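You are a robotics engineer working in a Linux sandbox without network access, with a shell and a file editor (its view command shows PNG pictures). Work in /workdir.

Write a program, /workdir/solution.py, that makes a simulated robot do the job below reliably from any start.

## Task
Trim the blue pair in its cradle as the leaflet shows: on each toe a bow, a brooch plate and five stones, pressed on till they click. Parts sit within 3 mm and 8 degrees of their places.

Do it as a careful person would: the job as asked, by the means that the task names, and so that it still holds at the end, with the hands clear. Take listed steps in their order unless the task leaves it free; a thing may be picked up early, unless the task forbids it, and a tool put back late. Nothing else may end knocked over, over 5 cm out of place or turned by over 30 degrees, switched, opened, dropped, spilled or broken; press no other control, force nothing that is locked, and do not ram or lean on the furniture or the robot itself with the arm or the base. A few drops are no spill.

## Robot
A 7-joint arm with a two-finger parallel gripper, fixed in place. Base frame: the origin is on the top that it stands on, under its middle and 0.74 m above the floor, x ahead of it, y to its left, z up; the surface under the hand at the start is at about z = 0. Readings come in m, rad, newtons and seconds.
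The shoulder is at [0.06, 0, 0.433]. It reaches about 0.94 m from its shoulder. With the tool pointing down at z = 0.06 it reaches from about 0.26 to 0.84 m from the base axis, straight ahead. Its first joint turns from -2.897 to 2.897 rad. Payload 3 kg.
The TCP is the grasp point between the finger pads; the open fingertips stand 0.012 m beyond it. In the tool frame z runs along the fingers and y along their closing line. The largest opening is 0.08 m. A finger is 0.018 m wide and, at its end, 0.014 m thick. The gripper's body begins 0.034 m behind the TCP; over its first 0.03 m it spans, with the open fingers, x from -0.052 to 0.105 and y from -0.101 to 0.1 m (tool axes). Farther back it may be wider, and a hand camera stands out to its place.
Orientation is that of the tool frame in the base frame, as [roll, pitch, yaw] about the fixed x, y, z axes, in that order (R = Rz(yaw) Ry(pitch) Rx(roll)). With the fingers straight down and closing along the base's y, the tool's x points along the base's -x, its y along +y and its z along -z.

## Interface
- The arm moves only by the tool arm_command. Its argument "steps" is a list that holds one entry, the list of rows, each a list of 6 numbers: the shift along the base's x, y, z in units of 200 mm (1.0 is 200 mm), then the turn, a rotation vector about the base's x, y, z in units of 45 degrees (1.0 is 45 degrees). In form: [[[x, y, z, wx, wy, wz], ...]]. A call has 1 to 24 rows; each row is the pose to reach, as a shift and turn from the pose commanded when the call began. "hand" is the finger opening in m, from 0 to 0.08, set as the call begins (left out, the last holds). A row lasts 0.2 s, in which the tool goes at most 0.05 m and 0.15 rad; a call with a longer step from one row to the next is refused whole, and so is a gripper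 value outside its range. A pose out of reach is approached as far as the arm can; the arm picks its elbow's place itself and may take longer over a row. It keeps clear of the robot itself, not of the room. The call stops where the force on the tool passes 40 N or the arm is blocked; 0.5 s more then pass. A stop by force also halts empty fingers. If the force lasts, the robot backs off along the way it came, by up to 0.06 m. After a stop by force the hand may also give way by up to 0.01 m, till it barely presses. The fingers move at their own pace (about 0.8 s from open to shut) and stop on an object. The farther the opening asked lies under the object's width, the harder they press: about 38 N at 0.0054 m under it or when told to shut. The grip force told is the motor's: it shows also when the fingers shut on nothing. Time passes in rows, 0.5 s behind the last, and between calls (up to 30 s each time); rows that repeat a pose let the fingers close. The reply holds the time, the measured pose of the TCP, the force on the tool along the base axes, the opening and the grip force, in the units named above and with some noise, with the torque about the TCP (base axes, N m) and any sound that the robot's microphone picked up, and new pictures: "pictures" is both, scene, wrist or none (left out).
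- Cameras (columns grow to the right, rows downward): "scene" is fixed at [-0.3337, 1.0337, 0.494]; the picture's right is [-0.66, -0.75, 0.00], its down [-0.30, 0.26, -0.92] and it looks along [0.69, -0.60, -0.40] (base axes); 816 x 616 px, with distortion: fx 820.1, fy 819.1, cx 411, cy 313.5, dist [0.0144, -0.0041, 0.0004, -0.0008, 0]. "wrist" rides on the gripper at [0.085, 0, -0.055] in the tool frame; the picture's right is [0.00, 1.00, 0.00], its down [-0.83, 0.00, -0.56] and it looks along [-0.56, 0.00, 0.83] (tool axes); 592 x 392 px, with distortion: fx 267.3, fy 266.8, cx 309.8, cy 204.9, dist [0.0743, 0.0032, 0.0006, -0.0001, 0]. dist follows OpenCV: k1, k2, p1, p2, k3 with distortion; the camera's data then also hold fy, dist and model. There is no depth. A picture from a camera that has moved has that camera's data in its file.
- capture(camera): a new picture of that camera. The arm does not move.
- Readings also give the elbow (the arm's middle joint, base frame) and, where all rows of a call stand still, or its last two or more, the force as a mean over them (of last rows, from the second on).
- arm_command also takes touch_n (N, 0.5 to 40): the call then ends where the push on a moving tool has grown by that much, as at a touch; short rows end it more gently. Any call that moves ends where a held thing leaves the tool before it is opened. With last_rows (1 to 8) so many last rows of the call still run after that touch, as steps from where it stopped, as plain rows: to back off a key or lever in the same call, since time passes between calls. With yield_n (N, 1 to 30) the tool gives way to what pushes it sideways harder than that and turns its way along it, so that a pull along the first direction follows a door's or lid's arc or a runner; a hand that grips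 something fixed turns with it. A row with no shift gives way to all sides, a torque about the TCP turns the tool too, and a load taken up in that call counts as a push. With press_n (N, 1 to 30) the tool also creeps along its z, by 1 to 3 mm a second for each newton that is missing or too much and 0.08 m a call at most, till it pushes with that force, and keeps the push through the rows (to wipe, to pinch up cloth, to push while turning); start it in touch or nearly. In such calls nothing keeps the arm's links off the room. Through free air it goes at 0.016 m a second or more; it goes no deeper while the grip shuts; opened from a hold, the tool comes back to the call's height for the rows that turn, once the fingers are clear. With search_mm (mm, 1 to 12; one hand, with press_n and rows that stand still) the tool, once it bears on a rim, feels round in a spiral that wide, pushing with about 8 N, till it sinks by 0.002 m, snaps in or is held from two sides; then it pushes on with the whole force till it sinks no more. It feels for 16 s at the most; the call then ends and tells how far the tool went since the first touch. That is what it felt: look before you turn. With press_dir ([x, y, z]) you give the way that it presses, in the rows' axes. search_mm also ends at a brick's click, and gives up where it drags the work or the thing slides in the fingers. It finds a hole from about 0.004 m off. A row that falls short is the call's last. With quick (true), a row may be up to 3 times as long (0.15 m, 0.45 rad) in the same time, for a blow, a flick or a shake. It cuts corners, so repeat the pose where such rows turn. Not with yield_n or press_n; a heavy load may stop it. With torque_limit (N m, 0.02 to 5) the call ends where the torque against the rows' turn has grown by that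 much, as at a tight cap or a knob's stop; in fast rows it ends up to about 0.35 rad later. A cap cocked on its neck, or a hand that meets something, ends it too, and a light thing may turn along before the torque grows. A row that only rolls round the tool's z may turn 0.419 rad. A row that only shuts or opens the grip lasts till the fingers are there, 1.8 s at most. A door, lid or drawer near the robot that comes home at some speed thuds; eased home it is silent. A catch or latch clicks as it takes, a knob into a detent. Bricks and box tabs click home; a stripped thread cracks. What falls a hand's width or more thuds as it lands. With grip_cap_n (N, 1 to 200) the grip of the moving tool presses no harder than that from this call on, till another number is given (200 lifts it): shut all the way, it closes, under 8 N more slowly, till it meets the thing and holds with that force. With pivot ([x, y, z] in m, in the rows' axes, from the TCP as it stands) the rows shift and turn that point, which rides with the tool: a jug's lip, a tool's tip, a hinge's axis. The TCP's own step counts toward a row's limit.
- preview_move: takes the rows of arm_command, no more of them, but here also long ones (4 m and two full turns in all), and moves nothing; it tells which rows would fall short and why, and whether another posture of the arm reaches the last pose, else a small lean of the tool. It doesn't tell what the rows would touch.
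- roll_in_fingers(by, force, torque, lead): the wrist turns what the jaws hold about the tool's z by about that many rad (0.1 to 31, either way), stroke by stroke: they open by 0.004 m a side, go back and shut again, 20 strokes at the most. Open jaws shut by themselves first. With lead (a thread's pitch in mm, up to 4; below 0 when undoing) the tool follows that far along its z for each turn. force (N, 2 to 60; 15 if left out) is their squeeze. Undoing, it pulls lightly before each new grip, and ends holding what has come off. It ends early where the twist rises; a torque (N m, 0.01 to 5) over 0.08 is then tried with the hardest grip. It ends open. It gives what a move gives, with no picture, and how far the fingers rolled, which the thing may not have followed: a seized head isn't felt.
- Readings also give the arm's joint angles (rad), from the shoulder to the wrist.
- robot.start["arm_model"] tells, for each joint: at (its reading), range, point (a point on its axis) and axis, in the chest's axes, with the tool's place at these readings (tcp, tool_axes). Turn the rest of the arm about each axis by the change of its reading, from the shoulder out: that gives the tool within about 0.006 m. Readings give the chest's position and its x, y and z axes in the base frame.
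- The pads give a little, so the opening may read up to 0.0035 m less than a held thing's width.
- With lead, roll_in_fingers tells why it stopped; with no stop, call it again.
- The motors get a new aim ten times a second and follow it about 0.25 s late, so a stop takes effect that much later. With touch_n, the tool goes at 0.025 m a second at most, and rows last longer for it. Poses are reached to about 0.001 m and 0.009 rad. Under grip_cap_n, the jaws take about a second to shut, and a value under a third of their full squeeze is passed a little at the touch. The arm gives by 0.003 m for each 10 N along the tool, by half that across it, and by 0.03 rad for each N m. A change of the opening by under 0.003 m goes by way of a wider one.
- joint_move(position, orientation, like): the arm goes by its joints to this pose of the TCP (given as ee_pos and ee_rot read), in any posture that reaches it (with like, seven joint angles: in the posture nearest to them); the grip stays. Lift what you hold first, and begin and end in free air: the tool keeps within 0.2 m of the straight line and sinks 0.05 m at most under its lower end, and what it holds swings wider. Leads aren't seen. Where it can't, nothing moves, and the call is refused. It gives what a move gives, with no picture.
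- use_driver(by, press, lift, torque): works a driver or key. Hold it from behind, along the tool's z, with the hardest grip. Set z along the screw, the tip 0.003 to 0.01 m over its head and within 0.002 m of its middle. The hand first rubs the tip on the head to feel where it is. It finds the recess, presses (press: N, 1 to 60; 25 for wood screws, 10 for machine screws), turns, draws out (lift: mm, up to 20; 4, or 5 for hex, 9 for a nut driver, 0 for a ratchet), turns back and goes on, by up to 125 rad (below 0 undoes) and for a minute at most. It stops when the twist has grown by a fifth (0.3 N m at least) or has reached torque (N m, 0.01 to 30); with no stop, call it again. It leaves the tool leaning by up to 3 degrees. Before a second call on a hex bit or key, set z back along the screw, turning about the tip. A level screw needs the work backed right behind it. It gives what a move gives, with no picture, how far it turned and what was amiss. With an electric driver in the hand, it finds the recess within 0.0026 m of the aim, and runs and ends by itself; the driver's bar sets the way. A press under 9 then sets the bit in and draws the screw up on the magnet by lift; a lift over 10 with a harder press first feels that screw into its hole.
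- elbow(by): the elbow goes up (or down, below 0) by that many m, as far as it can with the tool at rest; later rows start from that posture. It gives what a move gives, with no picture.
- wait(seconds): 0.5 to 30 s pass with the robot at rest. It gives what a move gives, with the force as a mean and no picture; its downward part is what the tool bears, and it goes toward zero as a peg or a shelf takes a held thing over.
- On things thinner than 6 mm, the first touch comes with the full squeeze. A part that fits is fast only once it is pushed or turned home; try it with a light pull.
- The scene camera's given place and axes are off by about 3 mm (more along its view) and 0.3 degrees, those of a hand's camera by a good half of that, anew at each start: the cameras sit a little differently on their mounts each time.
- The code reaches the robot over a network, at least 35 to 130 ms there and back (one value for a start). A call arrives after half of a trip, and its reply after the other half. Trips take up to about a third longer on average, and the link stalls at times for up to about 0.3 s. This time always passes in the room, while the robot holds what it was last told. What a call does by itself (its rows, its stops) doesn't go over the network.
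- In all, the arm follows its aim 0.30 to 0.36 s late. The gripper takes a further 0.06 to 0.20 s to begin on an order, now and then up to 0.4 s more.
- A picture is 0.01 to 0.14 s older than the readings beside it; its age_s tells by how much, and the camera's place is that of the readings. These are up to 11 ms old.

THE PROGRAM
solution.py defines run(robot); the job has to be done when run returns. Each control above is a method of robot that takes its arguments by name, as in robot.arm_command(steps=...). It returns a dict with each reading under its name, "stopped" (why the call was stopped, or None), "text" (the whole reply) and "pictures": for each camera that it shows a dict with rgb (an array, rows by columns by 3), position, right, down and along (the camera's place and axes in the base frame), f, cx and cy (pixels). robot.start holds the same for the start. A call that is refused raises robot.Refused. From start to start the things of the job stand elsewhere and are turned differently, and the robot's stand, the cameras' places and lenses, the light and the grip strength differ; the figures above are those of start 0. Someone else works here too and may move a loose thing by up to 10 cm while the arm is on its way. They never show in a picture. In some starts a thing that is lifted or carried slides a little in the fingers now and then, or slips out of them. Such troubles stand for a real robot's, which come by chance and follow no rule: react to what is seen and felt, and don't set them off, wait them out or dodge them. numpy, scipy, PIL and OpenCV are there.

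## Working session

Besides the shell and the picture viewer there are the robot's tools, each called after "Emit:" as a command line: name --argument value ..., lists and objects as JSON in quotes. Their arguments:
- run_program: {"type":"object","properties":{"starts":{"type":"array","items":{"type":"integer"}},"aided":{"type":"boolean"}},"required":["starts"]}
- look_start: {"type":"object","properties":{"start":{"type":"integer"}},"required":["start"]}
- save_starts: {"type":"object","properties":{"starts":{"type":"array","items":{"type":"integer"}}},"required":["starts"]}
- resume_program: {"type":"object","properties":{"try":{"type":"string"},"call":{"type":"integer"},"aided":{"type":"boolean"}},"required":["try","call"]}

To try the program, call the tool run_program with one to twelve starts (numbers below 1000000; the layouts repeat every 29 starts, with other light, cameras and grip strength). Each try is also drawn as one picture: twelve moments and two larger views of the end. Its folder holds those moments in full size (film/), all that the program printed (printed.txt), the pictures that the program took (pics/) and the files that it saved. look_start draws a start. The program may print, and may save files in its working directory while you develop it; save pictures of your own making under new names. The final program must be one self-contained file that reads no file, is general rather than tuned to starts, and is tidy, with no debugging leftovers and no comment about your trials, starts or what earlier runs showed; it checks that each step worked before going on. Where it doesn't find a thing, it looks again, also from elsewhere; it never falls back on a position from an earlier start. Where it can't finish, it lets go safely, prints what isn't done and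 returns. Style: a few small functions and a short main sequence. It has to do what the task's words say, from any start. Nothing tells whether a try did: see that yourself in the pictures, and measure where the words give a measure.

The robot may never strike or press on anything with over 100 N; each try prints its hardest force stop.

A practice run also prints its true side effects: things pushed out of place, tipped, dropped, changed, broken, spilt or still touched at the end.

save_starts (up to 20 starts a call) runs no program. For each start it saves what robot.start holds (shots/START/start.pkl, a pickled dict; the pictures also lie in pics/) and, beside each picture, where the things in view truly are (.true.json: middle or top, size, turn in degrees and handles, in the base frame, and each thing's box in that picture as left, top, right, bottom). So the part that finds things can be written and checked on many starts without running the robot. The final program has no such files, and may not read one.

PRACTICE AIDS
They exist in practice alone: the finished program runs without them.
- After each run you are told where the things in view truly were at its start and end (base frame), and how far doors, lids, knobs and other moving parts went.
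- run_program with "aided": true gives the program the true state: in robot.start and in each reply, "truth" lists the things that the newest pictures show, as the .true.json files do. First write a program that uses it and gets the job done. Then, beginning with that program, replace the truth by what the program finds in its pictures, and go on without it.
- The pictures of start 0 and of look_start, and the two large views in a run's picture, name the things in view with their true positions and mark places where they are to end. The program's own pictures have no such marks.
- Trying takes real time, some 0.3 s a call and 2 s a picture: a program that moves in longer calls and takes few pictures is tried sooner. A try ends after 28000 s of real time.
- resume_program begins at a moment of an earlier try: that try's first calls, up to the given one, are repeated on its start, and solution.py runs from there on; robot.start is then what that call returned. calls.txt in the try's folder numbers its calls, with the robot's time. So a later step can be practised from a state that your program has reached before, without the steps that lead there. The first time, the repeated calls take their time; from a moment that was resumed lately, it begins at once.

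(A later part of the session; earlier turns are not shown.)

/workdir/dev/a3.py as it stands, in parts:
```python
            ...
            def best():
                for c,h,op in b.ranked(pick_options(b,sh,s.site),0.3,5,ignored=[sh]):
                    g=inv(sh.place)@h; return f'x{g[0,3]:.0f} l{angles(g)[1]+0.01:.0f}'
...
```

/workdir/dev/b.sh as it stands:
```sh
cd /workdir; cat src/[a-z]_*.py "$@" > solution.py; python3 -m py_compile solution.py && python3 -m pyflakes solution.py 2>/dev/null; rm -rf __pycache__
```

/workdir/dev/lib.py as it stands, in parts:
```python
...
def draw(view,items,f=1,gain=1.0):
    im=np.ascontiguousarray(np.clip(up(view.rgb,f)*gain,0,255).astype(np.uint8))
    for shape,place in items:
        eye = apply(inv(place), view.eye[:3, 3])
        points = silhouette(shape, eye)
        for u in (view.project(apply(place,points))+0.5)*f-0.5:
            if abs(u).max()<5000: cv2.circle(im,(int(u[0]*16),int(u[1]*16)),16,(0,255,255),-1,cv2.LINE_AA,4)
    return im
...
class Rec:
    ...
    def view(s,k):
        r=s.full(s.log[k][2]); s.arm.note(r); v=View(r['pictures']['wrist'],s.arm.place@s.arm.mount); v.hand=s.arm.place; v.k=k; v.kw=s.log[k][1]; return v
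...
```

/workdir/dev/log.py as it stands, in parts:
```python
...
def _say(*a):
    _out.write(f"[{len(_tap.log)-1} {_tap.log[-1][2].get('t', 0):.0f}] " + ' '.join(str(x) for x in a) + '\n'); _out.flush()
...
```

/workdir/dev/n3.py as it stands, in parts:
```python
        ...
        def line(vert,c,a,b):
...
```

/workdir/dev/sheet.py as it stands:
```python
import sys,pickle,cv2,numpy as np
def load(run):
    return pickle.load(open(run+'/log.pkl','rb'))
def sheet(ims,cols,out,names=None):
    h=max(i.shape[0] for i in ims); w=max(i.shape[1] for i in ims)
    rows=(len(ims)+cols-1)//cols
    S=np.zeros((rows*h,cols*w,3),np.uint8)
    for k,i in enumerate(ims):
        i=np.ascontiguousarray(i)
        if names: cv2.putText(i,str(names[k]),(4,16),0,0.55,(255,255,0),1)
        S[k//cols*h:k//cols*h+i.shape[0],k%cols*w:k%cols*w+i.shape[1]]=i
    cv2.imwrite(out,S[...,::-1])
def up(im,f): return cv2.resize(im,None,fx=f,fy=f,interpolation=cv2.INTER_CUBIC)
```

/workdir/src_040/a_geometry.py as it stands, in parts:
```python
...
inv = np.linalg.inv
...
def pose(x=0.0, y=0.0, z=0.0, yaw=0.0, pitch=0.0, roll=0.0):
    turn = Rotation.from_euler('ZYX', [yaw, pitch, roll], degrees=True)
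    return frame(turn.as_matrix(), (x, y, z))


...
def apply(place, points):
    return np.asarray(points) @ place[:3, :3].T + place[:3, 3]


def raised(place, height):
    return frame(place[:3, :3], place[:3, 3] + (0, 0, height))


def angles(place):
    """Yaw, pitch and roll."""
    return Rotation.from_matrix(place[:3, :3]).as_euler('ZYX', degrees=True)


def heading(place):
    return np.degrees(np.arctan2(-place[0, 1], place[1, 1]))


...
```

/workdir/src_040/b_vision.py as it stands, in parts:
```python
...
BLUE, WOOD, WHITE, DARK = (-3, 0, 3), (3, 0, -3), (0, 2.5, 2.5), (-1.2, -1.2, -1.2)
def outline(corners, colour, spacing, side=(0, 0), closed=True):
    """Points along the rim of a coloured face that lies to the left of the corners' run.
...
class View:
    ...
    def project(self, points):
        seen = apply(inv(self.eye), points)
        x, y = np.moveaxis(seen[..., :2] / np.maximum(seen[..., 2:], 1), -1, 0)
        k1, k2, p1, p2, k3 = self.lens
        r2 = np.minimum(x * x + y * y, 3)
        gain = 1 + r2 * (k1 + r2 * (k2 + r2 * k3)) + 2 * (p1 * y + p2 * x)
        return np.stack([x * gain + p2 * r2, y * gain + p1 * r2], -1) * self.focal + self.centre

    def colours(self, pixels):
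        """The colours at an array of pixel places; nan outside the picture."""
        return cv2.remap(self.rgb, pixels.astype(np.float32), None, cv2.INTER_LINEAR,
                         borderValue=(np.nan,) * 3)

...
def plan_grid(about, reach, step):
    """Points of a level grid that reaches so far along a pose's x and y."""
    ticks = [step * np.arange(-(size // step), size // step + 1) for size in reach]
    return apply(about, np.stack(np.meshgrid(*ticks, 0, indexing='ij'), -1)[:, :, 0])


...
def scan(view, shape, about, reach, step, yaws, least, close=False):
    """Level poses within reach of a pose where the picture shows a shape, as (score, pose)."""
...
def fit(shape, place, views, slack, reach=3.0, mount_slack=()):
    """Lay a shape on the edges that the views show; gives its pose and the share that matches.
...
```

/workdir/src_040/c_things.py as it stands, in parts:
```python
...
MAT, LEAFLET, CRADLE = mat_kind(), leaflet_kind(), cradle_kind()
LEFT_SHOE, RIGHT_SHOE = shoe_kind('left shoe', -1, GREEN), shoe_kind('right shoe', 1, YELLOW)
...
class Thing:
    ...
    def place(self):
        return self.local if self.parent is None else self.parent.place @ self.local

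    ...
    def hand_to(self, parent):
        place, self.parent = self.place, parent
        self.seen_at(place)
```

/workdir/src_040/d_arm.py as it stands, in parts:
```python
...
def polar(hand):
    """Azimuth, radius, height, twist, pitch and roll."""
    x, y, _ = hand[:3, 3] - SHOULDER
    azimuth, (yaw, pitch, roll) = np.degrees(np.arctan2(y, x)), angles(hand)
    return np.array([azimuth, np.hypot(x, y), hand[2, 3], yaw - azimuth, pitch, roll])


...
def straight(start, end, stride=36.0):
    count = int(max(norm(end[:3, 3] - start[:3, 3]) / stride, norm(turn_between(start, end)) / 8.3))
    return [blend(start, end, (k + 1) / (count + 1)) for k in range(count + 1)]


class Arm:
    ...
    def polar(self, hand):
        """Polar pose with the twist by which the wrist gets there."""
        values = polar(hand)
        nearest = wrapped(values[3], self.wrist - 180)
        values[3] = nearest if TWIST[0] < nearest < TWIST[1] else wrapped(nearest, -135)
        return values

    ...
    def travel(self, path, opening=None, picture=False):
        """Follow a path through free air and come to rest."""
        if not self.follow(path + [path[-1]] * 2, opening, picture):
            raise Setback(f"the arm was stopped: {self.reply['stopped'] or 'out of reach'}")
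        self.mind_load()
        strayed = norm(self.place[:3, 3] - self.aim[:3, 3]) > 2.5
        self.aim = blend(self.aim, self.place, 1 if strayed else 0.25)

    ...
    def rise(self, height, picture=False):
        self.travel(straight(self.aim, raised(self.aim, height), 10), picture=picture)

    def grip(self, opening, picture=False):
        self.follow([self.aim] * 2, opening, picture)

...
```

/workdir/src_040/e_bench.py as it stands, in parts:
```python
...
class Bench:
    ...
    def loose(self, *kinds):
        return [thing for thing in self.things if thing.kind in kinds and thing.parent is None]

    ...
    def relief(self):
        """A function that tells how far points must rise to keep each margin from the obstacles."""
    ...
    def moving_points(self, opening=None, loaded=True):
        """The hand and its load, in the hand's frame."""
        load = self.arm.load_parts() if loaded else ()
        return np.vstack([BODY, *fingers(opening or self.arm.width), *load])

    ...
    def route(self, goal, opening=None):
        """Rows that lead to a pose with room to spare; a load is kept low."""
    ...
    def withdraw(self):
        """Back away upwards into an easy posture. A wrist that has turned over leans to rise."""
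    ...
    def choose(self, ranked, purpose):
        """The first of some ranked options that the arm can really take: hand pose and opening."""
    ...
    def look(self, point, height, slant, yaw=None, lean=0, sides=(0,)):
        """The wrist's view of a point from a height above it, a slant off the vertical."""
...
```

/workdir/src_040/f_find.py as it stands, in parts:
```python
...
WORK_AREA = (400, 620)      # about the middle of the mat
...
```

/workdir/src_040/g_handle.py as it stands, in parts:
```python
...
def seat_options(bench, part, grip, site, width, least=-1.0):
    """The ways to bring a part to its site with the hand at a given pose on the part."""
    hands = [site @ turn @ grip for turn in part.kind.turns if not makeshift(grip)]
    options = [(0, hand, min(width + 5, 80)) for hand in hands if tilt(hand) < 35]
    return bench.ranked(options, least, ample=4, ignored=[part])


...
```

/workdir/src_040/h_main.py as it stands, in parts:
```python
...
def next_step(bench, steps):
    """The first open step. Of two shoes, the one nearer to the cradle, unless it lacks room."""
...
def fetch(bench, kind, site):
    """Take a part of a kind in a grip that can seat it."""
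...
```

View /workdir/dev/m441.png

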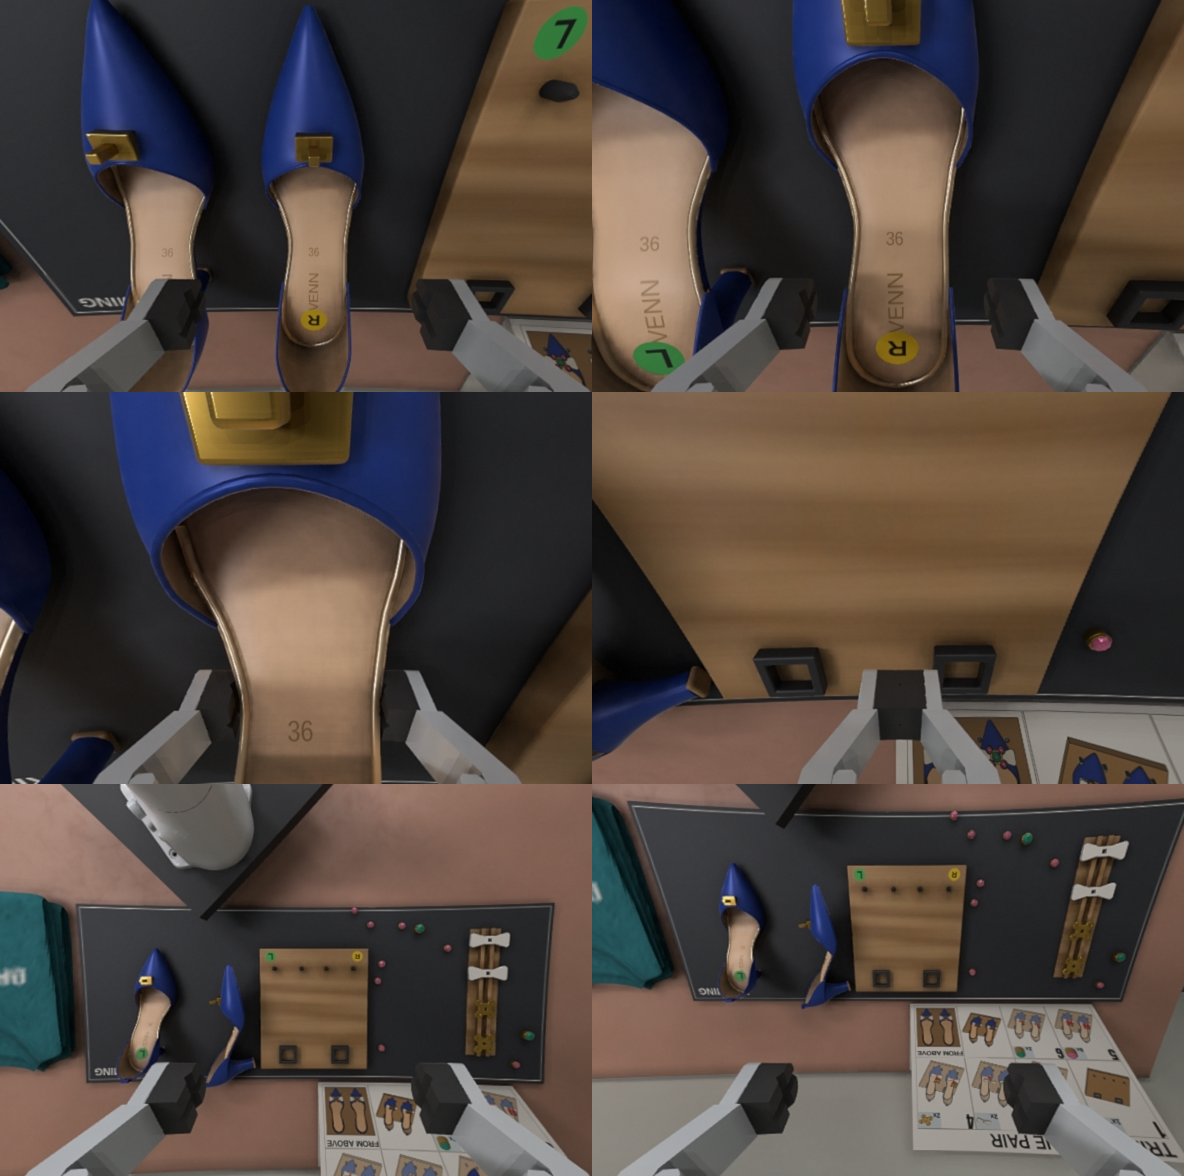

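```bash
cd /workdir && cat dev/inject4.py | head -30; cat > dev/topple.py <<'E'


# ---- dev: lay a shoe on its side, at some point of its way to the cradle
def _topple(bench, site):
    arm = bench.arm
    seed = int(abs(arm.robot.start['pictures']['wrist']['cx']) * 10)
    rng = np.random.default_rng(seed)
    ranked = seat_options(bench, arm.load, inv(arm.load.local), site, arm.width)
    hand, _ = bench.choose(ranked, 'seat')
    path = bench.route(raised(hand, 24))
    share = rng.choice([0.1, 0.3, 0.45, 0.6, 0.8]); side = rng.choice([-1, 1])
    arm.travel(path[:max(1, int(share * len(path)))])
    rises = bench.relief()
    goal = arm.aim @ pose(roll=48 * side)
    rows = straight(arm.aim, goal)
    up = max(rises(apply(r, bench.moving_points(80)))[1] for r in rows)
    arm.travel([raised(arm.aim, up)] + [raised(r, up) for r in rows])
    arm.grip(80); arm.grip(80)
    arm.load.hand_to(None); arm.load.local = pose(*arm.load.place[:2, 3], 9, heading(arm.load.place)); kind = arm.load.kind; arm.load = None
    arm.rise(60)
    _say('TOPPLED', kind.name, share, side, round(float(up)))
    return kind
E
cat > dev/exp_top.py <<'E'


def trim(bench, steps):
    step = next_step(bench, steps)
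    fetch(bench, step.kind, step.site)
    kind = _topple(bench, step.site)
    bench.withdraw()
    _say('MOUNT', bench.arm.mount.tolist())
    def tag(t): _tap.log[-1][1].update(tag=t, mount=bench.arm.mount, world=[(x.kind.name, x.place) for x in bench.things])
    mat = bench.loose(MAT)[0].place
    for lean in (30, 14):
        bench.look(mat[:3, 3], 600, 5, heading(mat), lean); tag('over')
    t = [t for t in bench.arm.reply['truth'] if kind.name in t['name']][0]
    _say('TRUTH', t)
    point = 1000 * np.array(t['centre'])
    for twist in (-70, 45, 160):
        bench.look(point, 200, 20, polar(pose(*point))[0] + twist); tag('close')
    return []
E
sh dev/b.sh dev/log.py dev/topple.py dev/exp_top.py; ls runs/*/tap.pkl | wc -l
```

```text
# ---- dev: first put a reversed shoe close to the base, then do only the shoes
_plain = ([0.1455, 0.4763, 0.3196], [0.5483, 0.2234, 0.3309])
_make_room, _trim = make_room, trim
def _is_plain(b):
    p = b.arm.robot.start['pictures']['wrist']['position']
    return any(norm(np.subtract(p, q)) < 0.002 for q in _plain)
def make_room(bench, shoes, attempt):
    _make_room(bench, shoes, attempt)
    if _is_plain(bench) or attempt: return
    rng = np.random.default_rng(); arm = bench.arm
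    lead = min(bench.loose(*SHOES), key=lambda s: s.place[:2, 0] @ (s.place[:2, 3] - SHOULDER[:2]) / norm(s.place[:2, 3] - SHOULDER[:2]))
    shoe = locate(bench, lead.kind); holds = shoe.kind.holds; shoe.kind.holds = holds[2:3]
    try: pick(bench, shoe)
    finally: shoe.kind.holds = holds
    mat = bench.loose(MAT)[0].place; low = rng.uniform(203, 245)
    for k in range(4000):
        az = polar(shoe.place)[0] + rng.uniform(-30, 30); r = low + k / 80
        P = pose(*SHOULDER[:2], 12, az) @ pose(r, yaw=180 + rng.uniform(-22, 22)) @ pose(-86)
        hand = P @ inv(shoe.local)
        on = (np.abs(apply(inv(mat), apply(P, [(0, 0, 0), (158, 0, 0)]))[:, :2]).max(0) < (182, 478)).all()
        if on and not overreach(hand) and bench.gauge(bench.loose(MAT), 12)(apply(hand, bench.moving_points(65)))[0] > 8: break
    else: raise Setback('no spot')
    _say('PLANT', shoe.kind.name, 'r', round(r), _six(P))
    bench.go(above(hand, 14)); arm.feel_to(raised(hand, -6), 2); let_go(bench)
    arm.travel(straight(arm.aim, above(arm.aim, 60), 10)); bench.withdraw(); survey(bench)
def trim(bench, steps):
    if _is_plain(bench): return _trim(bench, steps)
    stage = steps[:2]
126
```

Emit:
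run_program --starts '[441,428,410,434,443,437]' --aided true

```text
start 441: the program ran to its end; ended at 127 s after 62 calls; force stops 0; side effects: none; picture: runs/041_start441/film.png
truly, at the start (base frame, m): shoe cradle middle [0.421, -0.11, 0.027], turned -135.0 degrees; blue left shoe middle [0.179, -0.342, 0.063], turned 45.0 degrees; blue right shoe middle [0.26, -0.261, 0.063], turned 45.0 degrees; white bow middle [0.573, 0.247, 0.024], turned -135.0 degrees; gold brooch plate middle [0.674, 0.146, 0.025], turned -135.0 degrees; white bow middle [0.621, 0.199, 0.024], turned -135.0 degrees; gold brooch plate middle [0.726, 0.094, 0.025], turned -135.0 degrees; pink stone middle [0.476, 0.032, 0.015], turned 60.0 degrees; pink stone middle [0.332, 0.1, 0.015], turned 174.0 degrees; pink stone middle [0.455, 0.064, 0.015], turned -52.0 degrees; pink stone middle [0.529, 0.182, 0.015], turned 130.0 degrees; green centre stone middle [0.457, 0.168, 0.018], turned -134.0 degrees; pink stone middle [0.808, 0.11, 0.015], turned -53.0 degrees; pink stone middle [0.588, -0.066, 0.015], turned 123.0 degrees; pink stone middle [0.378, 0.104, 0.015], turned 165.0 degrees; pink stone middle [0.427, 0.148, 0.015], turned 85.0 degrees
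truly, at the end (base frame, m): shoe cradle middle [0.421, -0.11, 0.027], turned -135.0 degrees; blue left shoe middle [0.179, -0.342, 0.063], turned 45.0 degrees; blue right shoe middle [0.275, -0.266, 0.063], turned 51.0 degrees; white bow middle [0.573, 0.247, 0.024], turned -135.0 degrees; gold brooch plate middle [0.674, 0.146, 0.025], turned -135.0 degrees; white bow middle [0.621, 0.199, 0.024], turned -135.0 degrees; gold brooch plate middle [0.726, 0.094, 0.025], turned -135.0 degrees; pink stone middle [0.476, 0.032, 0.015], turned 60.0 degrees; pink stone middle [0.332, 0.1, 0.015], turned 174.0 degrees; pink stone middle [0.455, 0.064, 0.015], turned -52.0 degrees; pink stone middle [0.529, 0.182, 0.015], turned 130.0 degrees; green centre stone middle [0.457, 0.168, 0.018], turned -134.0 degrees; pink stone middle [0.808, 0.11, 0.015], turned -53.0 degrees; pink stone middle [0.588, -0.066, 0.015], turned 123.0 degrees; pink stone middle [0.378, 0.104, 0.015], turned 165.0 degrees; pink stone middle [0.427, 0.148, 0.015], turned 85.0 degrees
Both shoes are trimmed.
cpu 27 calls 63

start 428: the program ran to its end; ended at 130 s after 66 calls; force stops 0; side effects: none; picture: runs/041_start428/film.png
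truly, at the start (base frame, m): shoe cradle middle [0.375, 0.22, 0.027], turned -90.0 degrees; blue left shoe middle [0.368, -0.115, 0.063], turned 90.0 degrees; blue right shoe middle [0.368, 0.0, 0.063], turned 90.0 degrees; white bow middle [0.23, 0.58, 0.024], turned -90.0 degrees; gold brooch plate middle [0.373, 0.58, 0.025], turned -90.0 degrees; white bow middle [0.298, 0.58, 0.024], turned -90.0 degrees; gold brooch plate middle [0.447, 0.58, 0.025], turned -90.0 degrees; pink stone middle [0.157, 0.514, 0.015], turned 128.0 degrees; pink stone middle [0.456, 0.418, 0.015], turned 130.0 degrees; pink stone middle [0.428, 0.64, 0.015], turned 129.0 degrees; pink stone middle [0.516, 0.5, 0.015], turned -1.0 degrees; green centre stone middle [0.283, 0.067, 0.018], turned -15.0 degrees; pink stone middle [0.519, 0.369, 0.015], turned -27.0 degrees; pink stone middle [0.16, 0.415, 0.015], turned -179.0 degrees; pink stone middle [0.241, 0.657, 0.015], turned -131.0 degrees; pink stone middle [0.359, 0.426, 0.015], turned 64.0 degrees
truly, at the end (base frame, m): shoe cradle middle [0.375, 0.22, 0.027], turned -90.0 degrees; blue left shoe middle [0.368, -0.115, 0.063], turned 90.0 degrees; blue right shoe middle [0.383, 0.004, 0.063], turned 96.0 degrees; white bow middle [0.23, 0.58, 0.024], turned -90.0 degrees; gold brooch plate middle [0.373, 0.58, 0.025], turned -90.0 degrees; white bow middle [0.298, 0.58, 0.024], turned -90.0 degrees; gold brooch plate middle [0.447, 0.58, 0.025], turned -90.0 degrees; pink stone middle [0.157, 0.514, 0.015], turned 128.0 degrees; pink stone middle [0.456, 0.418, 0.015], turned 130.0 degrees; pink stone middle [0.428, 0.64, 0.015], turned 129.0 degrees; pink stone middle [0.516, 0.5, 0.015], turned -1.0 degrees; green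 centre stone middle [0.283, 0.067, 0.018], turned -15.0 degrees; pink stone middle [0.519, 0.369, 0.015], turned -27.0 degrees; pink stone middle [0.16, 0.415, 0.015], turned -179.0 degrees; pink stone middle [0.241, 0.657, 0.015], turned -131.0 degrees; pink stone middle [0.359, 0.426, 0.015], turned 64.0 degrees
Both shoes are trimmed.
cpu 27 calls 67

start 410: the program ran to its end; ended at 116 s after 60 calls; force stops 0; side effects: none; picture: runs/041_start410/film.png
truly, at the start (base frame, m): shoe cradle middle [0.202, -0.372, 0.027], turned -82.0 degrees; blue left shoe middle [-0.115, -0.368, 0.063], turned 0.0 degrees; blue right shoe middle [0.0, -0.368, 0.063], turned 0.0 degrees; white bow middle [0.58, -0.23, 0.024], turned -180.0 degrees; gold brooch plate middle [0.58, -0.373, 0.025], turned 180.0 degrees; white bow middle [0.58, -0.298, 0.024], turned -180.0 degrees; gold brooch plate middle [0.58, -0.447, 0.025], turned 180.0 degrees; pink stone middle [0.642, -0.519, 0.015], turned 88.0 degrees; pink stone middle [0.507, -0.216, 0.015], turned 44.0 degrees; pink stone middle [0.664, -0.483, 0.015], turned -147.0 degrees; pink stone middle [0.398, -0.337, 0.015], turned 92.0 degrees; green centre stone middle [0.646, -0.264, 0.018], turned -25.0 degrees; pink stone middle [0.165, -0.206, 0.015], turned 84.0 degrees; pink stone middle [0.427, -0.335, 0.015], turned -31.0 degrees; pink stone middle [0.367, -0.464, 0.015], turned -62.0 degrees; pink stone middle [0.525, -0.174, 0.015], turned -151.0 degrees
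truly, at the end (base frame, m): shoe cradle middle [0.202, -0.372, 0.027], turned -82.0 degrees; blue left shoe middle [-0.115, -0.368, 0.063], turned 0.0 degrees; blue right shoe middle [0.005, -0.326, 0.063], turned 21.0 degrees; white bow middle [0.58, -0.23, 0.024], turned -180.0 degrees; gold brooch plate middle [0.58, -0.373, 0.025], turned -180.0 degrees; white bow middle [0.58, -0.298, 0.024], turned -180.0 degrees; gold brooch plate middle [0.58, -0.447, 0.025], turned -180.0 degrees; pink stone middle [0.642, -0.519, 0.015], turned 88.0 degrees; pink stone middle [0.507, -0.216, 0.015], turned 44.0 degrees; pink stone middle [0.664, -0.483, 0.015], turned -147.0 degrees; pink stone middle [0.398, -0.337, 0.015], turned 92.0 degrees; green centre stone middle [0.646, -0.264, 0.018], turned -25.0 degrees; pink stone middle [0.165, -0.206, 0.015], turned 84.0 degrees; pink stone middle [0.427, -0.335, 0.015], turned -31.0 degrees; pink stone middle [0.367, -0.464, 0.015], turned -62.0 degrees; pink stone middle [0.525, -0.174, 0.015], turned -151.0 degrees
Both shoes are trimmed.
cpu 27 calls 61

start 434: the program ran to its end; ended at 150 s after 72 calls; force stops 0; side effects: none; picture: runs/041_start434/film.png
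truly, at the start (base frame, m): shoe cradle middle [0.562, 0.032, 0.027], turned -135.0 degrees; blue left shoe middle [0.349, -0.276, 0.063], turned 53.0 degrees; blue right shoe middle [0.395, -0.062, 0.063], turned 51.0 degrees; white bow middle [0.714, 0.389, 0.024], turned -135.0 degrees; gold brooch plate middle [0.815, 0.288, 0.025], turned -135.0 degrees; white bow middle [0.762, 0.341, 0.024], turned -135.0 degrees; gold brooch plate middle [0.868, 0.235, 0.025], turned -135.0 degrees; pink stone middle [0.409, 0.136, 0.015], turned 75.0 degrees; pink stone middle [0.651, 0.421, 0.015], turned -148.0 degrees; pink stone middle [0.762, 0.027, 0.015], turned 13.0 degrees; pink stone middle [0.788, 0.099, 0.015], turned -102.0 degrees; green centre stone middle [0.532, 0.384, 0.009], turned -128.0 degrees; pink stone middle [0.823, 0.153, 0.015], turned -123.0 degrees; pink stone middle [0.514, 0.265, 0.015], turned 35.0 degrees; pink stone middle [0.587, 0.267, 0.015], turned 39.0 degrees; pink stone middle [0.552, 0.273, 0.015], turned 134.0 degrees
truly, at the end (base frame, m): shoe cradle middle [0.562, 0.032, 0.027], turned -135.0 degrees; blue left shoe middle [0.349, -0.275, 0.063], turned 53.0 degrees; blue right shoe middle [0.401, -0.075, 0.063], turned 53.0 degrees; white bow middle [0.714, 0.389, 0.024], turned -135.0 degrees; gold brooch plate middle [0.815, 0.288, 0.025], turned -135.0 degrees; white bow middle [0.762, 0.341, 0.024], turned -135.0 degrees; gold brooch plate middle [0.868, 0.235, 0.025], turned -135.0 degrees; pink stone middle [0.409, 0.136, 0.015], turned 75.0 degrees; pink stone middle [0.651, 0.421, 0.015], turned -148.0 degrees; pink stone middle [0.484, 0.195, 0.015], turned -3.0 degrees; pink stone middle [0.788, 0.099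, 0.015], turned -102.0 degrees; green centre stone middle [0.532, 0.384, 0.009], turned -128.0 degrees; pink stone middle [0.823, 0.153, 0.015], turned -123.0 degrees; pink stone middle [0.514, 0.265, 0.015], turned 35.0 degrees; pink stone middle [0.587, 0.267, 0.015], turned 39.0 degrees; pink stone middle [0.552, 0.273, 0.015], turned 134.0 degrees
Both shoes are trimmed.
cpu 31 calls 73

start 443: the program ran to its end; ended at 150 s after 78 calls; force stops 0; side effects: none; picture: runs/041_start443/film.png
truly, at the start (base frame, m): shoe cradle middle [0.413, 0.186, 0.027], turned 179.0 degrees; blue left shoe middle [0.449, -0.15, 0.063], turned -88.0 degrees; blue right shoe middle [0.365, -0.037, 0.063], turned 95.0 degrees; white bow middle [0.23, 0.58, 0.024], turned -90.0 degrees; gold brooch plate middle [0.373, 0.58, 0.025], turned -90.0 degrees; white bow middle [0.298, 0.58, 0.024], turned -90.0 degrees; gold brooch plate middle [0.447, 0.58, 0.025], turned -90.0 degrees; pink stone middle [0.441, 0.419, 0.015], turned -51.0 degrees; pink stone middle [0.48, 0.441, 0.015], turned -17.0 degrees; pink stone middle [0.144, 0.456, 0.006], turned -44.0 degrees; pink stone middle [0.305, 0.639, 0.015], turned 7.0 degrees; green centre stone middle [0.206, 0.643, 0.018], turned -17.0 degrees; pink stone middle [0.199, 0.469, 0.015], turned 2.0 degrees; pink stone middle [0.311, 0.364, 0.015], turned 21.0 degrees; pink stone middle [0.228, 0.207, 0.015], turned 109.0 degrees; pink stone middle [0.23, 0.368, 0.015], turned -118.0 degrees
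truly, at the end (base frame, m): shoe cradle middle [0.413, 0.186, 0.027], turned 179.0 degrees; blue left shoe middle [0.449, -0.15, 0.063], turned -89.0 degrees; blue right shoe middle [0.393, -0.035, 0.054], turned 42.0 degrees; white bow middle [0.23, 0.58, 0.024], turned -90.0 degrees; gold brooch plate middle [0.373, 0.58, 0.025], turned -90.0 degrees; white bow middle [0.298, 0.58, 0.024], turned -90.0 degrees; gold brooch plate middle [0.447, 0.58, 0.025], turned -90.0 degrees; pink stone middle [0.441, 0.419, 0.015], turned -51.0 degrees; pink stone middle [0.48, 0.441, 0.015], turned -18.0 degrees; pink stone middle [0.144, 0.456, 0.006], turned -44.0 degrees; pink stone middle [0.305, 0.639, 0.015], turned 7.0 degrees; green centre stone middle [0.206, 0.643, 0.018], turned -17.0 degrees; pink stone middle [0.199, 0.469, 0.015], turned 2.0 degrees; pink stone middle [0.311, 0.364, 0.015], turned 21.0 degrees; pink stone middle [0.228, 0.207, 0.015], turned 108.0 degrees; pink stone middle [0.23, 0.368, 0.015], turned -118.0 degrees
Both shoes are trimmed.
cpu 28 calls 79

start 437: the program ran to its end; ended at 115 s after 53 calls; force stops 0; side effects: none; picture: runs/041_start437/film.png
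truly, at the start (base frame, m): shoe cradle middle [0.513, -0.035, 0.027], turned 49.0 degrees; blue left shoe middle [0.25, -0.271, 0.063], turned 45.0 degrees; blue right shoe middle [0.331, -0.19, 0.063], turned 45.0 degrees; white bow middle [0.644, 0.318, 0.024], turned -135.0 degrees; gold brooch plate middle [0.745, 0.217, 0.025], turned -135.0 degrees; white bow middle [0.692, 0.27, 0.024], turned -135.0 degrees; gold brooch plate middle [0.797, 0.165, 0.025], turned -135.0 degrees; pink stone middle [0.73, 0.151, 0.015], turned -100.0 degrees; pink stone middle [0.566, 0.342, 0.015], turned -68.0 degrees; pink stone middle [0.716, 0.339, 0.015], turned 103.0 degrees; pink stone middle [0.652, 0.181, 0.015], turned 171.0 degrees; green centre stone middle [0.775, 0.086, 0.018], turned 108.0 degrees; pink stone middle [0.8, 0.242, 0.015], turned 4.0 degrees; pink stone middle [0.483, 0.283, 0.006], turned 63.0 degrees; pink stone middle [0.528, 0.196, 0.015], turned 169.0 degrees; pink stone middle [0.375, 0.095, 0.015], turned -86.0 degrees
truly, at the end (base frame, m): shoe cradle middle [0.513, -0.035, 0.027], turned 49.0 degrees; blue left shoe middle [0.25, -0.271, 0.063], turned 45.0 degrees; blue right shoe middle [0.385, -0.265, 0.054], turned 75.0 degrees; white bow middle [0.644, 0.318, 0.024], turned -135.0 degrees; gold brooch plate middle [0.745, 0.217, 0.025], turned -135.0 degrees; white bow middle [0.692, 0.27, 0.024], turned -135.0 degrees; gold brooch plate middle [0.797, 0.165, 0.025], turned -135.0 degrees; pink stone middle [0.73, 0.151, 0.015], turned -100.0 degrees; pink stone middle [0.566, 0.342, 0.015], turned -68.0 degrees; pink stone middle [0.716, 0.339, 0.015], turned 103.0 degrees; pink stone middle [0.652, 0.181, 0.015], turned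 171.0 degrees; green centre stone middle [0.775, 0.086, 0.018], turned 108.0 degrees; pink stone middle [0.8, 0.242, 0.015], turned 4.0 degrees; pink stone middle [0.483, 0.283, 0.006], turned 63.0 degrees; pink stone middle [0.528, 0.196, 0.015], turned 169.0 degrees; pink stone middle [0.375, 0.095, 0.015], turned -86.0 degrees
Both shoes are trimmed.
cpu 27 calls 54
```

```bash
cd /workdir && sh dev/b.sh; grep -h "TOPPLED\|TRUTH" runs/041_start4{43,37}/out.txt | cut -c1-330; cat > dev/k1.py <<'E'
exec(open('/workdir/dev/lib.py').read())
def tagged(run,t):
    r=Rec(run); out=[]
    for k,l in enumerate(r.log):
        if l[1].get('tag')==t: r.arm.mount=l[1]['mount']; out.append(r.view(k))
    return out
def ortho(v,about,reach=(140,75),step=0.5):
    g=plan_grid(about,reach,step); im=np.nan_to_num(v.colours(v.project(g)))
    return np.ascontiguousarray(np.clip(im.transpose(1,0,2)[::-1]*1.4,0,255).astype(np.uint8))
if __name__=='__main__':
    ims=[]
    for run,c in (('041_start443',pose(393,-35,40,0)),('041_start437',pose(385,-265,40,-45))):
        ims.append(np.vstack([ortho(v,c) for v in tagged(run,'close')]))
    cv2.imwrite('/workdir/v/k1.png',np.hstack(ims)[...,::-1])
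E
python3 dev/k1.py
```

```text
[59 116] TOPPLED right shoe 0.3 -1 0
[67 130] TRUTH {'name': 'blue right shoe', 'centre': [0.393, -0.035, 0.054], 'size': [0.076, 0.247, 0.108], 'yaw': 42.0, 'tilt': 74, 'foot_top_z': [-0.023, 0.131]}
[37 84] TOPPLED right shoe 0.3 -1 0
[45 95] TRUTH {'name': 'blue right shoe', 'centre': [0.385, -0.265, 0.054], 'size': [0.076, 0.247, 0.108], 'yaw': 75.0, 'tilt': 74, 'foot_top_z': [-0.023, 0.131]}
```

View /workdir/v/k1.png

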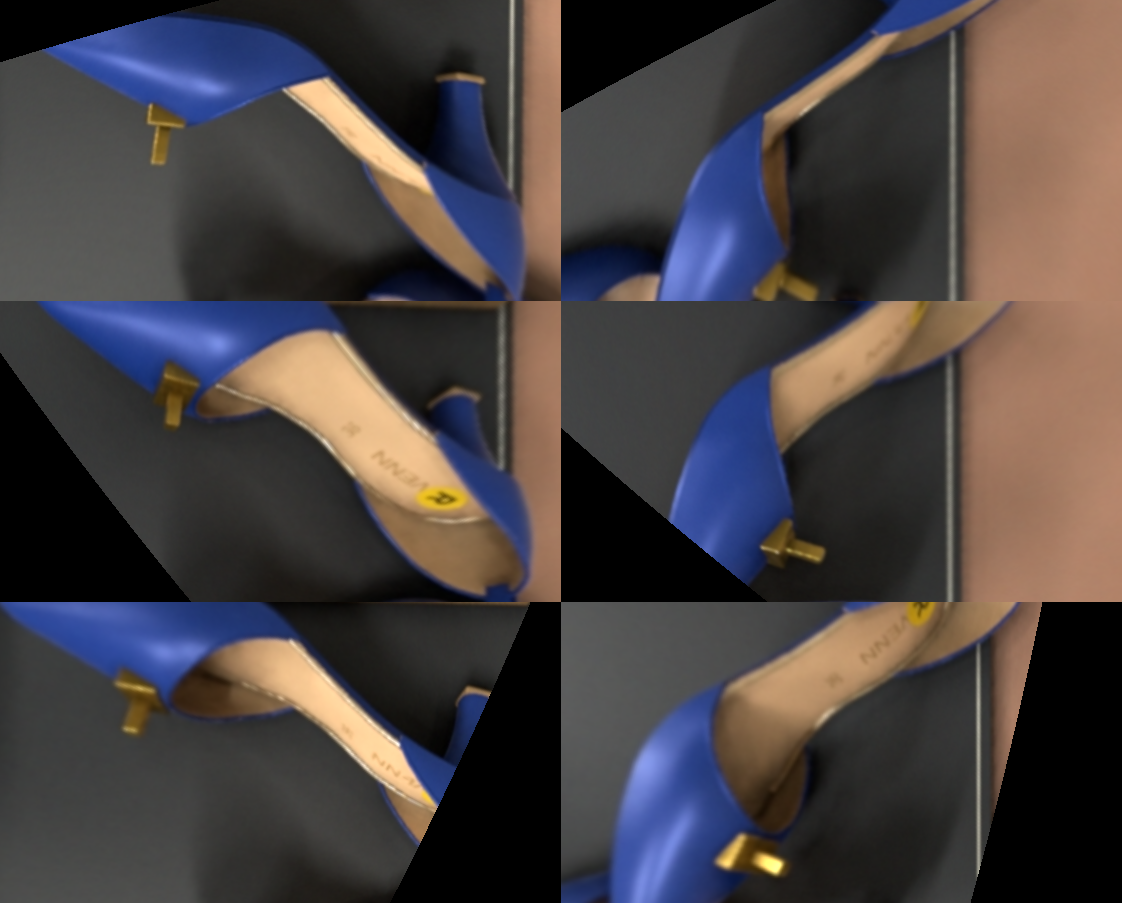

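```bash
cd /workdir && cat > dev/k2.py <<'E'
exec(open('/workdir/dev/k1.py').read().split("if __name__")[0])
ims=[]; P={}
for run,c,yaw,roll in (('041_start443',(393,-35,54),-6,74),('041_start437',(385,-265,54),75,74)):
    vs=tagged(run,'close'); best=(None,0)
    for dy in (-12,-6,0,6,12):
      for dz in (-6,0,6):
        seed=pose(*c,yaw+dy,0,roll)@pose(-56,0,-54+dz)
        p,q=fit(RIGHT_SHOE.shape,seed,vs[1:],(5,5,5,5,5,5),8); p,q=fit(RIGHT_SHOE.shape,p,vs[1:],(3,3,3,3,3,3),3)
        if q>best[1]: best=p,q
    p,q=best; print(six(p),q); P[run]=p
    level=pose(*p[:2,3],9,angles(p)[0])
    col=[]
    for v in [vs[0]]+tagged(run,'over'):
        im=ortho(v,level@pose(60,-45,32)); print(apply(inv(level),v.eye[:3,3]))
        for x in range(-80,201,20): cv2.line(im,(2*(x+80),0),(2*(x+80),300),(255,255,255) if x==0 else (120,120,0),1)
        for y in range(-120,31,20): cv2.line(im,(0,2*(30-y)),(560,2*(30-y)),(255,255,255) if y==0 else (120,120,0),1)
        col.append(im)
    ims.append(np.vstack(col))
pickle.dump(P,open('/workdir/dev/top.pkl','wb'))
cv2.imwrite('/workdir/v/k2.png',np.hstack(ims)[...,::-1])
E
python3 dev/k2.py
```

```text
[346.   27.7  53.4 -11.2  11.2  76.4] 0.7741935483870968
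[ 27.3  12.2 243.7]
[-91.4 173.6 591.1]
[-90.4 173.9 590.2]
[ 306.4 -291.9   36.7   59.6    6.    77.3] 0.10119047619047619
[134.5 -41.2 243.8]
[334.5  47.  592.5]
[336.   47.6 591.2]
```

View /workdir/v/k2.png

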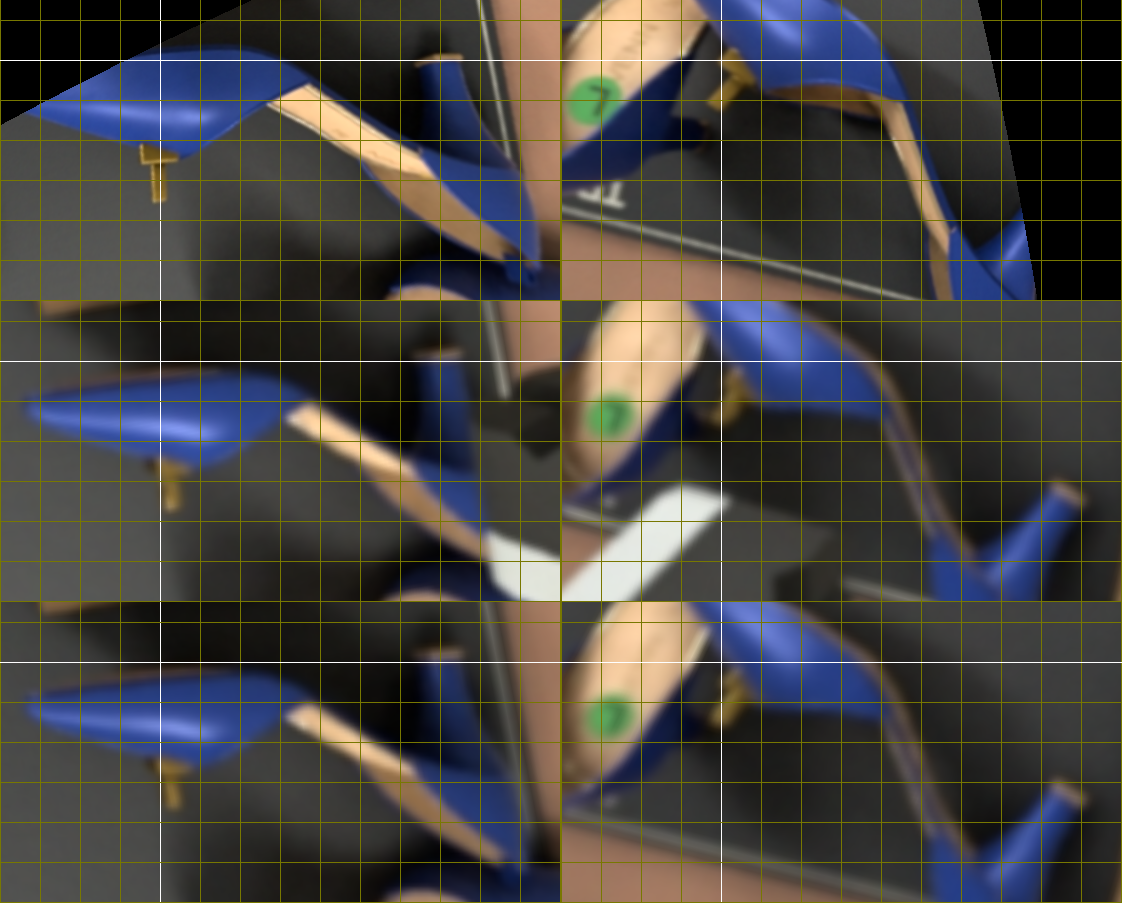

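```bash
cd /workdir && cat > dev/k3.py <<'E'
exec(open('/workdir/dev/k1.py').read().split("if __name__")[0])
def toppled_shoe(side):
    rest = pose(z=44, pitch=11, roll=76 * side)
    vamp = [(-67, 0, 9), (-10, -6, 36), (13, 10, 43), (30, 30, 30), (45, 34, 22), (66, 30, 21),
            (45, 36, 8), (20, 37, 3), (-10, 30, 3), (-40, 15, 4)]
    back = [(174, 0, 100), (182, 0, 75), (181, 0, 58), (171, 0, 30), (167, 0, 5)]
    breast = [(149, 0, 5), (146, 0, 42)]
    collar = [(128, 28, 59), (150, 26, 80), (168, 12, 98)]
    runs = [apply(rest, np.multiply(run, (1, side, 1)))[::side]
            for run in (vamp + vamp[:1], back, breast, collar)]
    return np.vstack([outline(run, BLUE, 6, closed=False) for run in runs]), range(0, 360, 2), rest
P=pickle.load(open('/workdir/dev/top.pkl','rb')); ims=[]
for run in P:
    ov=tagged(run,'over'); mat=dict(ov[0].kw['world'])['mat']; found=[]
    t=time.time()
    for side in (1,-1):
        shape,yaws,rest=toppled_shoe(side)
        found+=[(s,side,p) for v in ov for s,p in scan(v,shape,raised(mat,9),WORK_AREA,3,yaws,0.25)]
    found.sort(key=lambda f:-f[0]); print(len(shape),round(time.time()-t,1),[(round(float(s),2),d,six(p)[[0,1,3]].round().tolist()) for s,d,p in found[:5]])
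    _,side,p=found[0]; shape,yaws,rest=toppled_shoe(side); vs=tagged(run,'close')
    q,m=fit(shape,p,vs,(5,5,5,3,3,3),8); print(six(inv(p)@q),m)
    s,m=fit(RIGHT_SHOE.shape,q@rest,vs[1:],(5,5,5,5,5,5),8); s,m=fit(RIGHT_SHOE.shape,s,vs[1:],(3,3,3,3,3,3),3); print(six(s),m,six(inv(q@rest)@s))
    P[run]=s
    ims.append(np.vstack([draw(v,[(shape,s@inv(rest)),(RIGHT_SHOE.shape,s)],1,1.3)[:290] for v in vs]))
pickle.dump(P,open('/workdir/dev/top.pkl','wb'))
cv2.imwrite('/workdir/v/k3.png',np.hstack(ims)[...,::-1])
E
python3 dev/k3.py
```

```text
84 9.3 [(0.79, 1, [339.0, 27.0, -10.0]), (0.72, 1, [333.0, 27.0, -10.0]), (0.49, -1, [348.0, 26.0, 172.0]), (0.48, -1, [345.0, 26.0, 172.0]), (0.47, -1, [507.0, -97.0, 156.0])]
[0.1 5.3 5.  2.7 3.1 5.2] 0.3953488372093023
[346.   27.7  53.4 -11.2  11.2  76.4] 0.7741935483870968 [ 4.7 -3.2 -1.2  2.1 -4.9 -4. ]
84 9.4 [(0.85, 1, [310.0, -238.0, 21.0]), (0.85, 1, [308.0, -240.0, 23.0]), (0.53, -1, [318.0, -234.0, -159.0]), (0.53, -1, [318.0, -234.0, -159.0]), (0.42, 1, [484.0, -204.0, -55.0])]
[ 3.9 -6.2 -0.5 -0.2  0.9 -5.7] 0.38392857142857145
[ 311.9 -238.5   53.6   22.    11.6   76.2] 0.6547619047619048 [-2.8  0.9 -0.1  0.9  2.   5.6]
```

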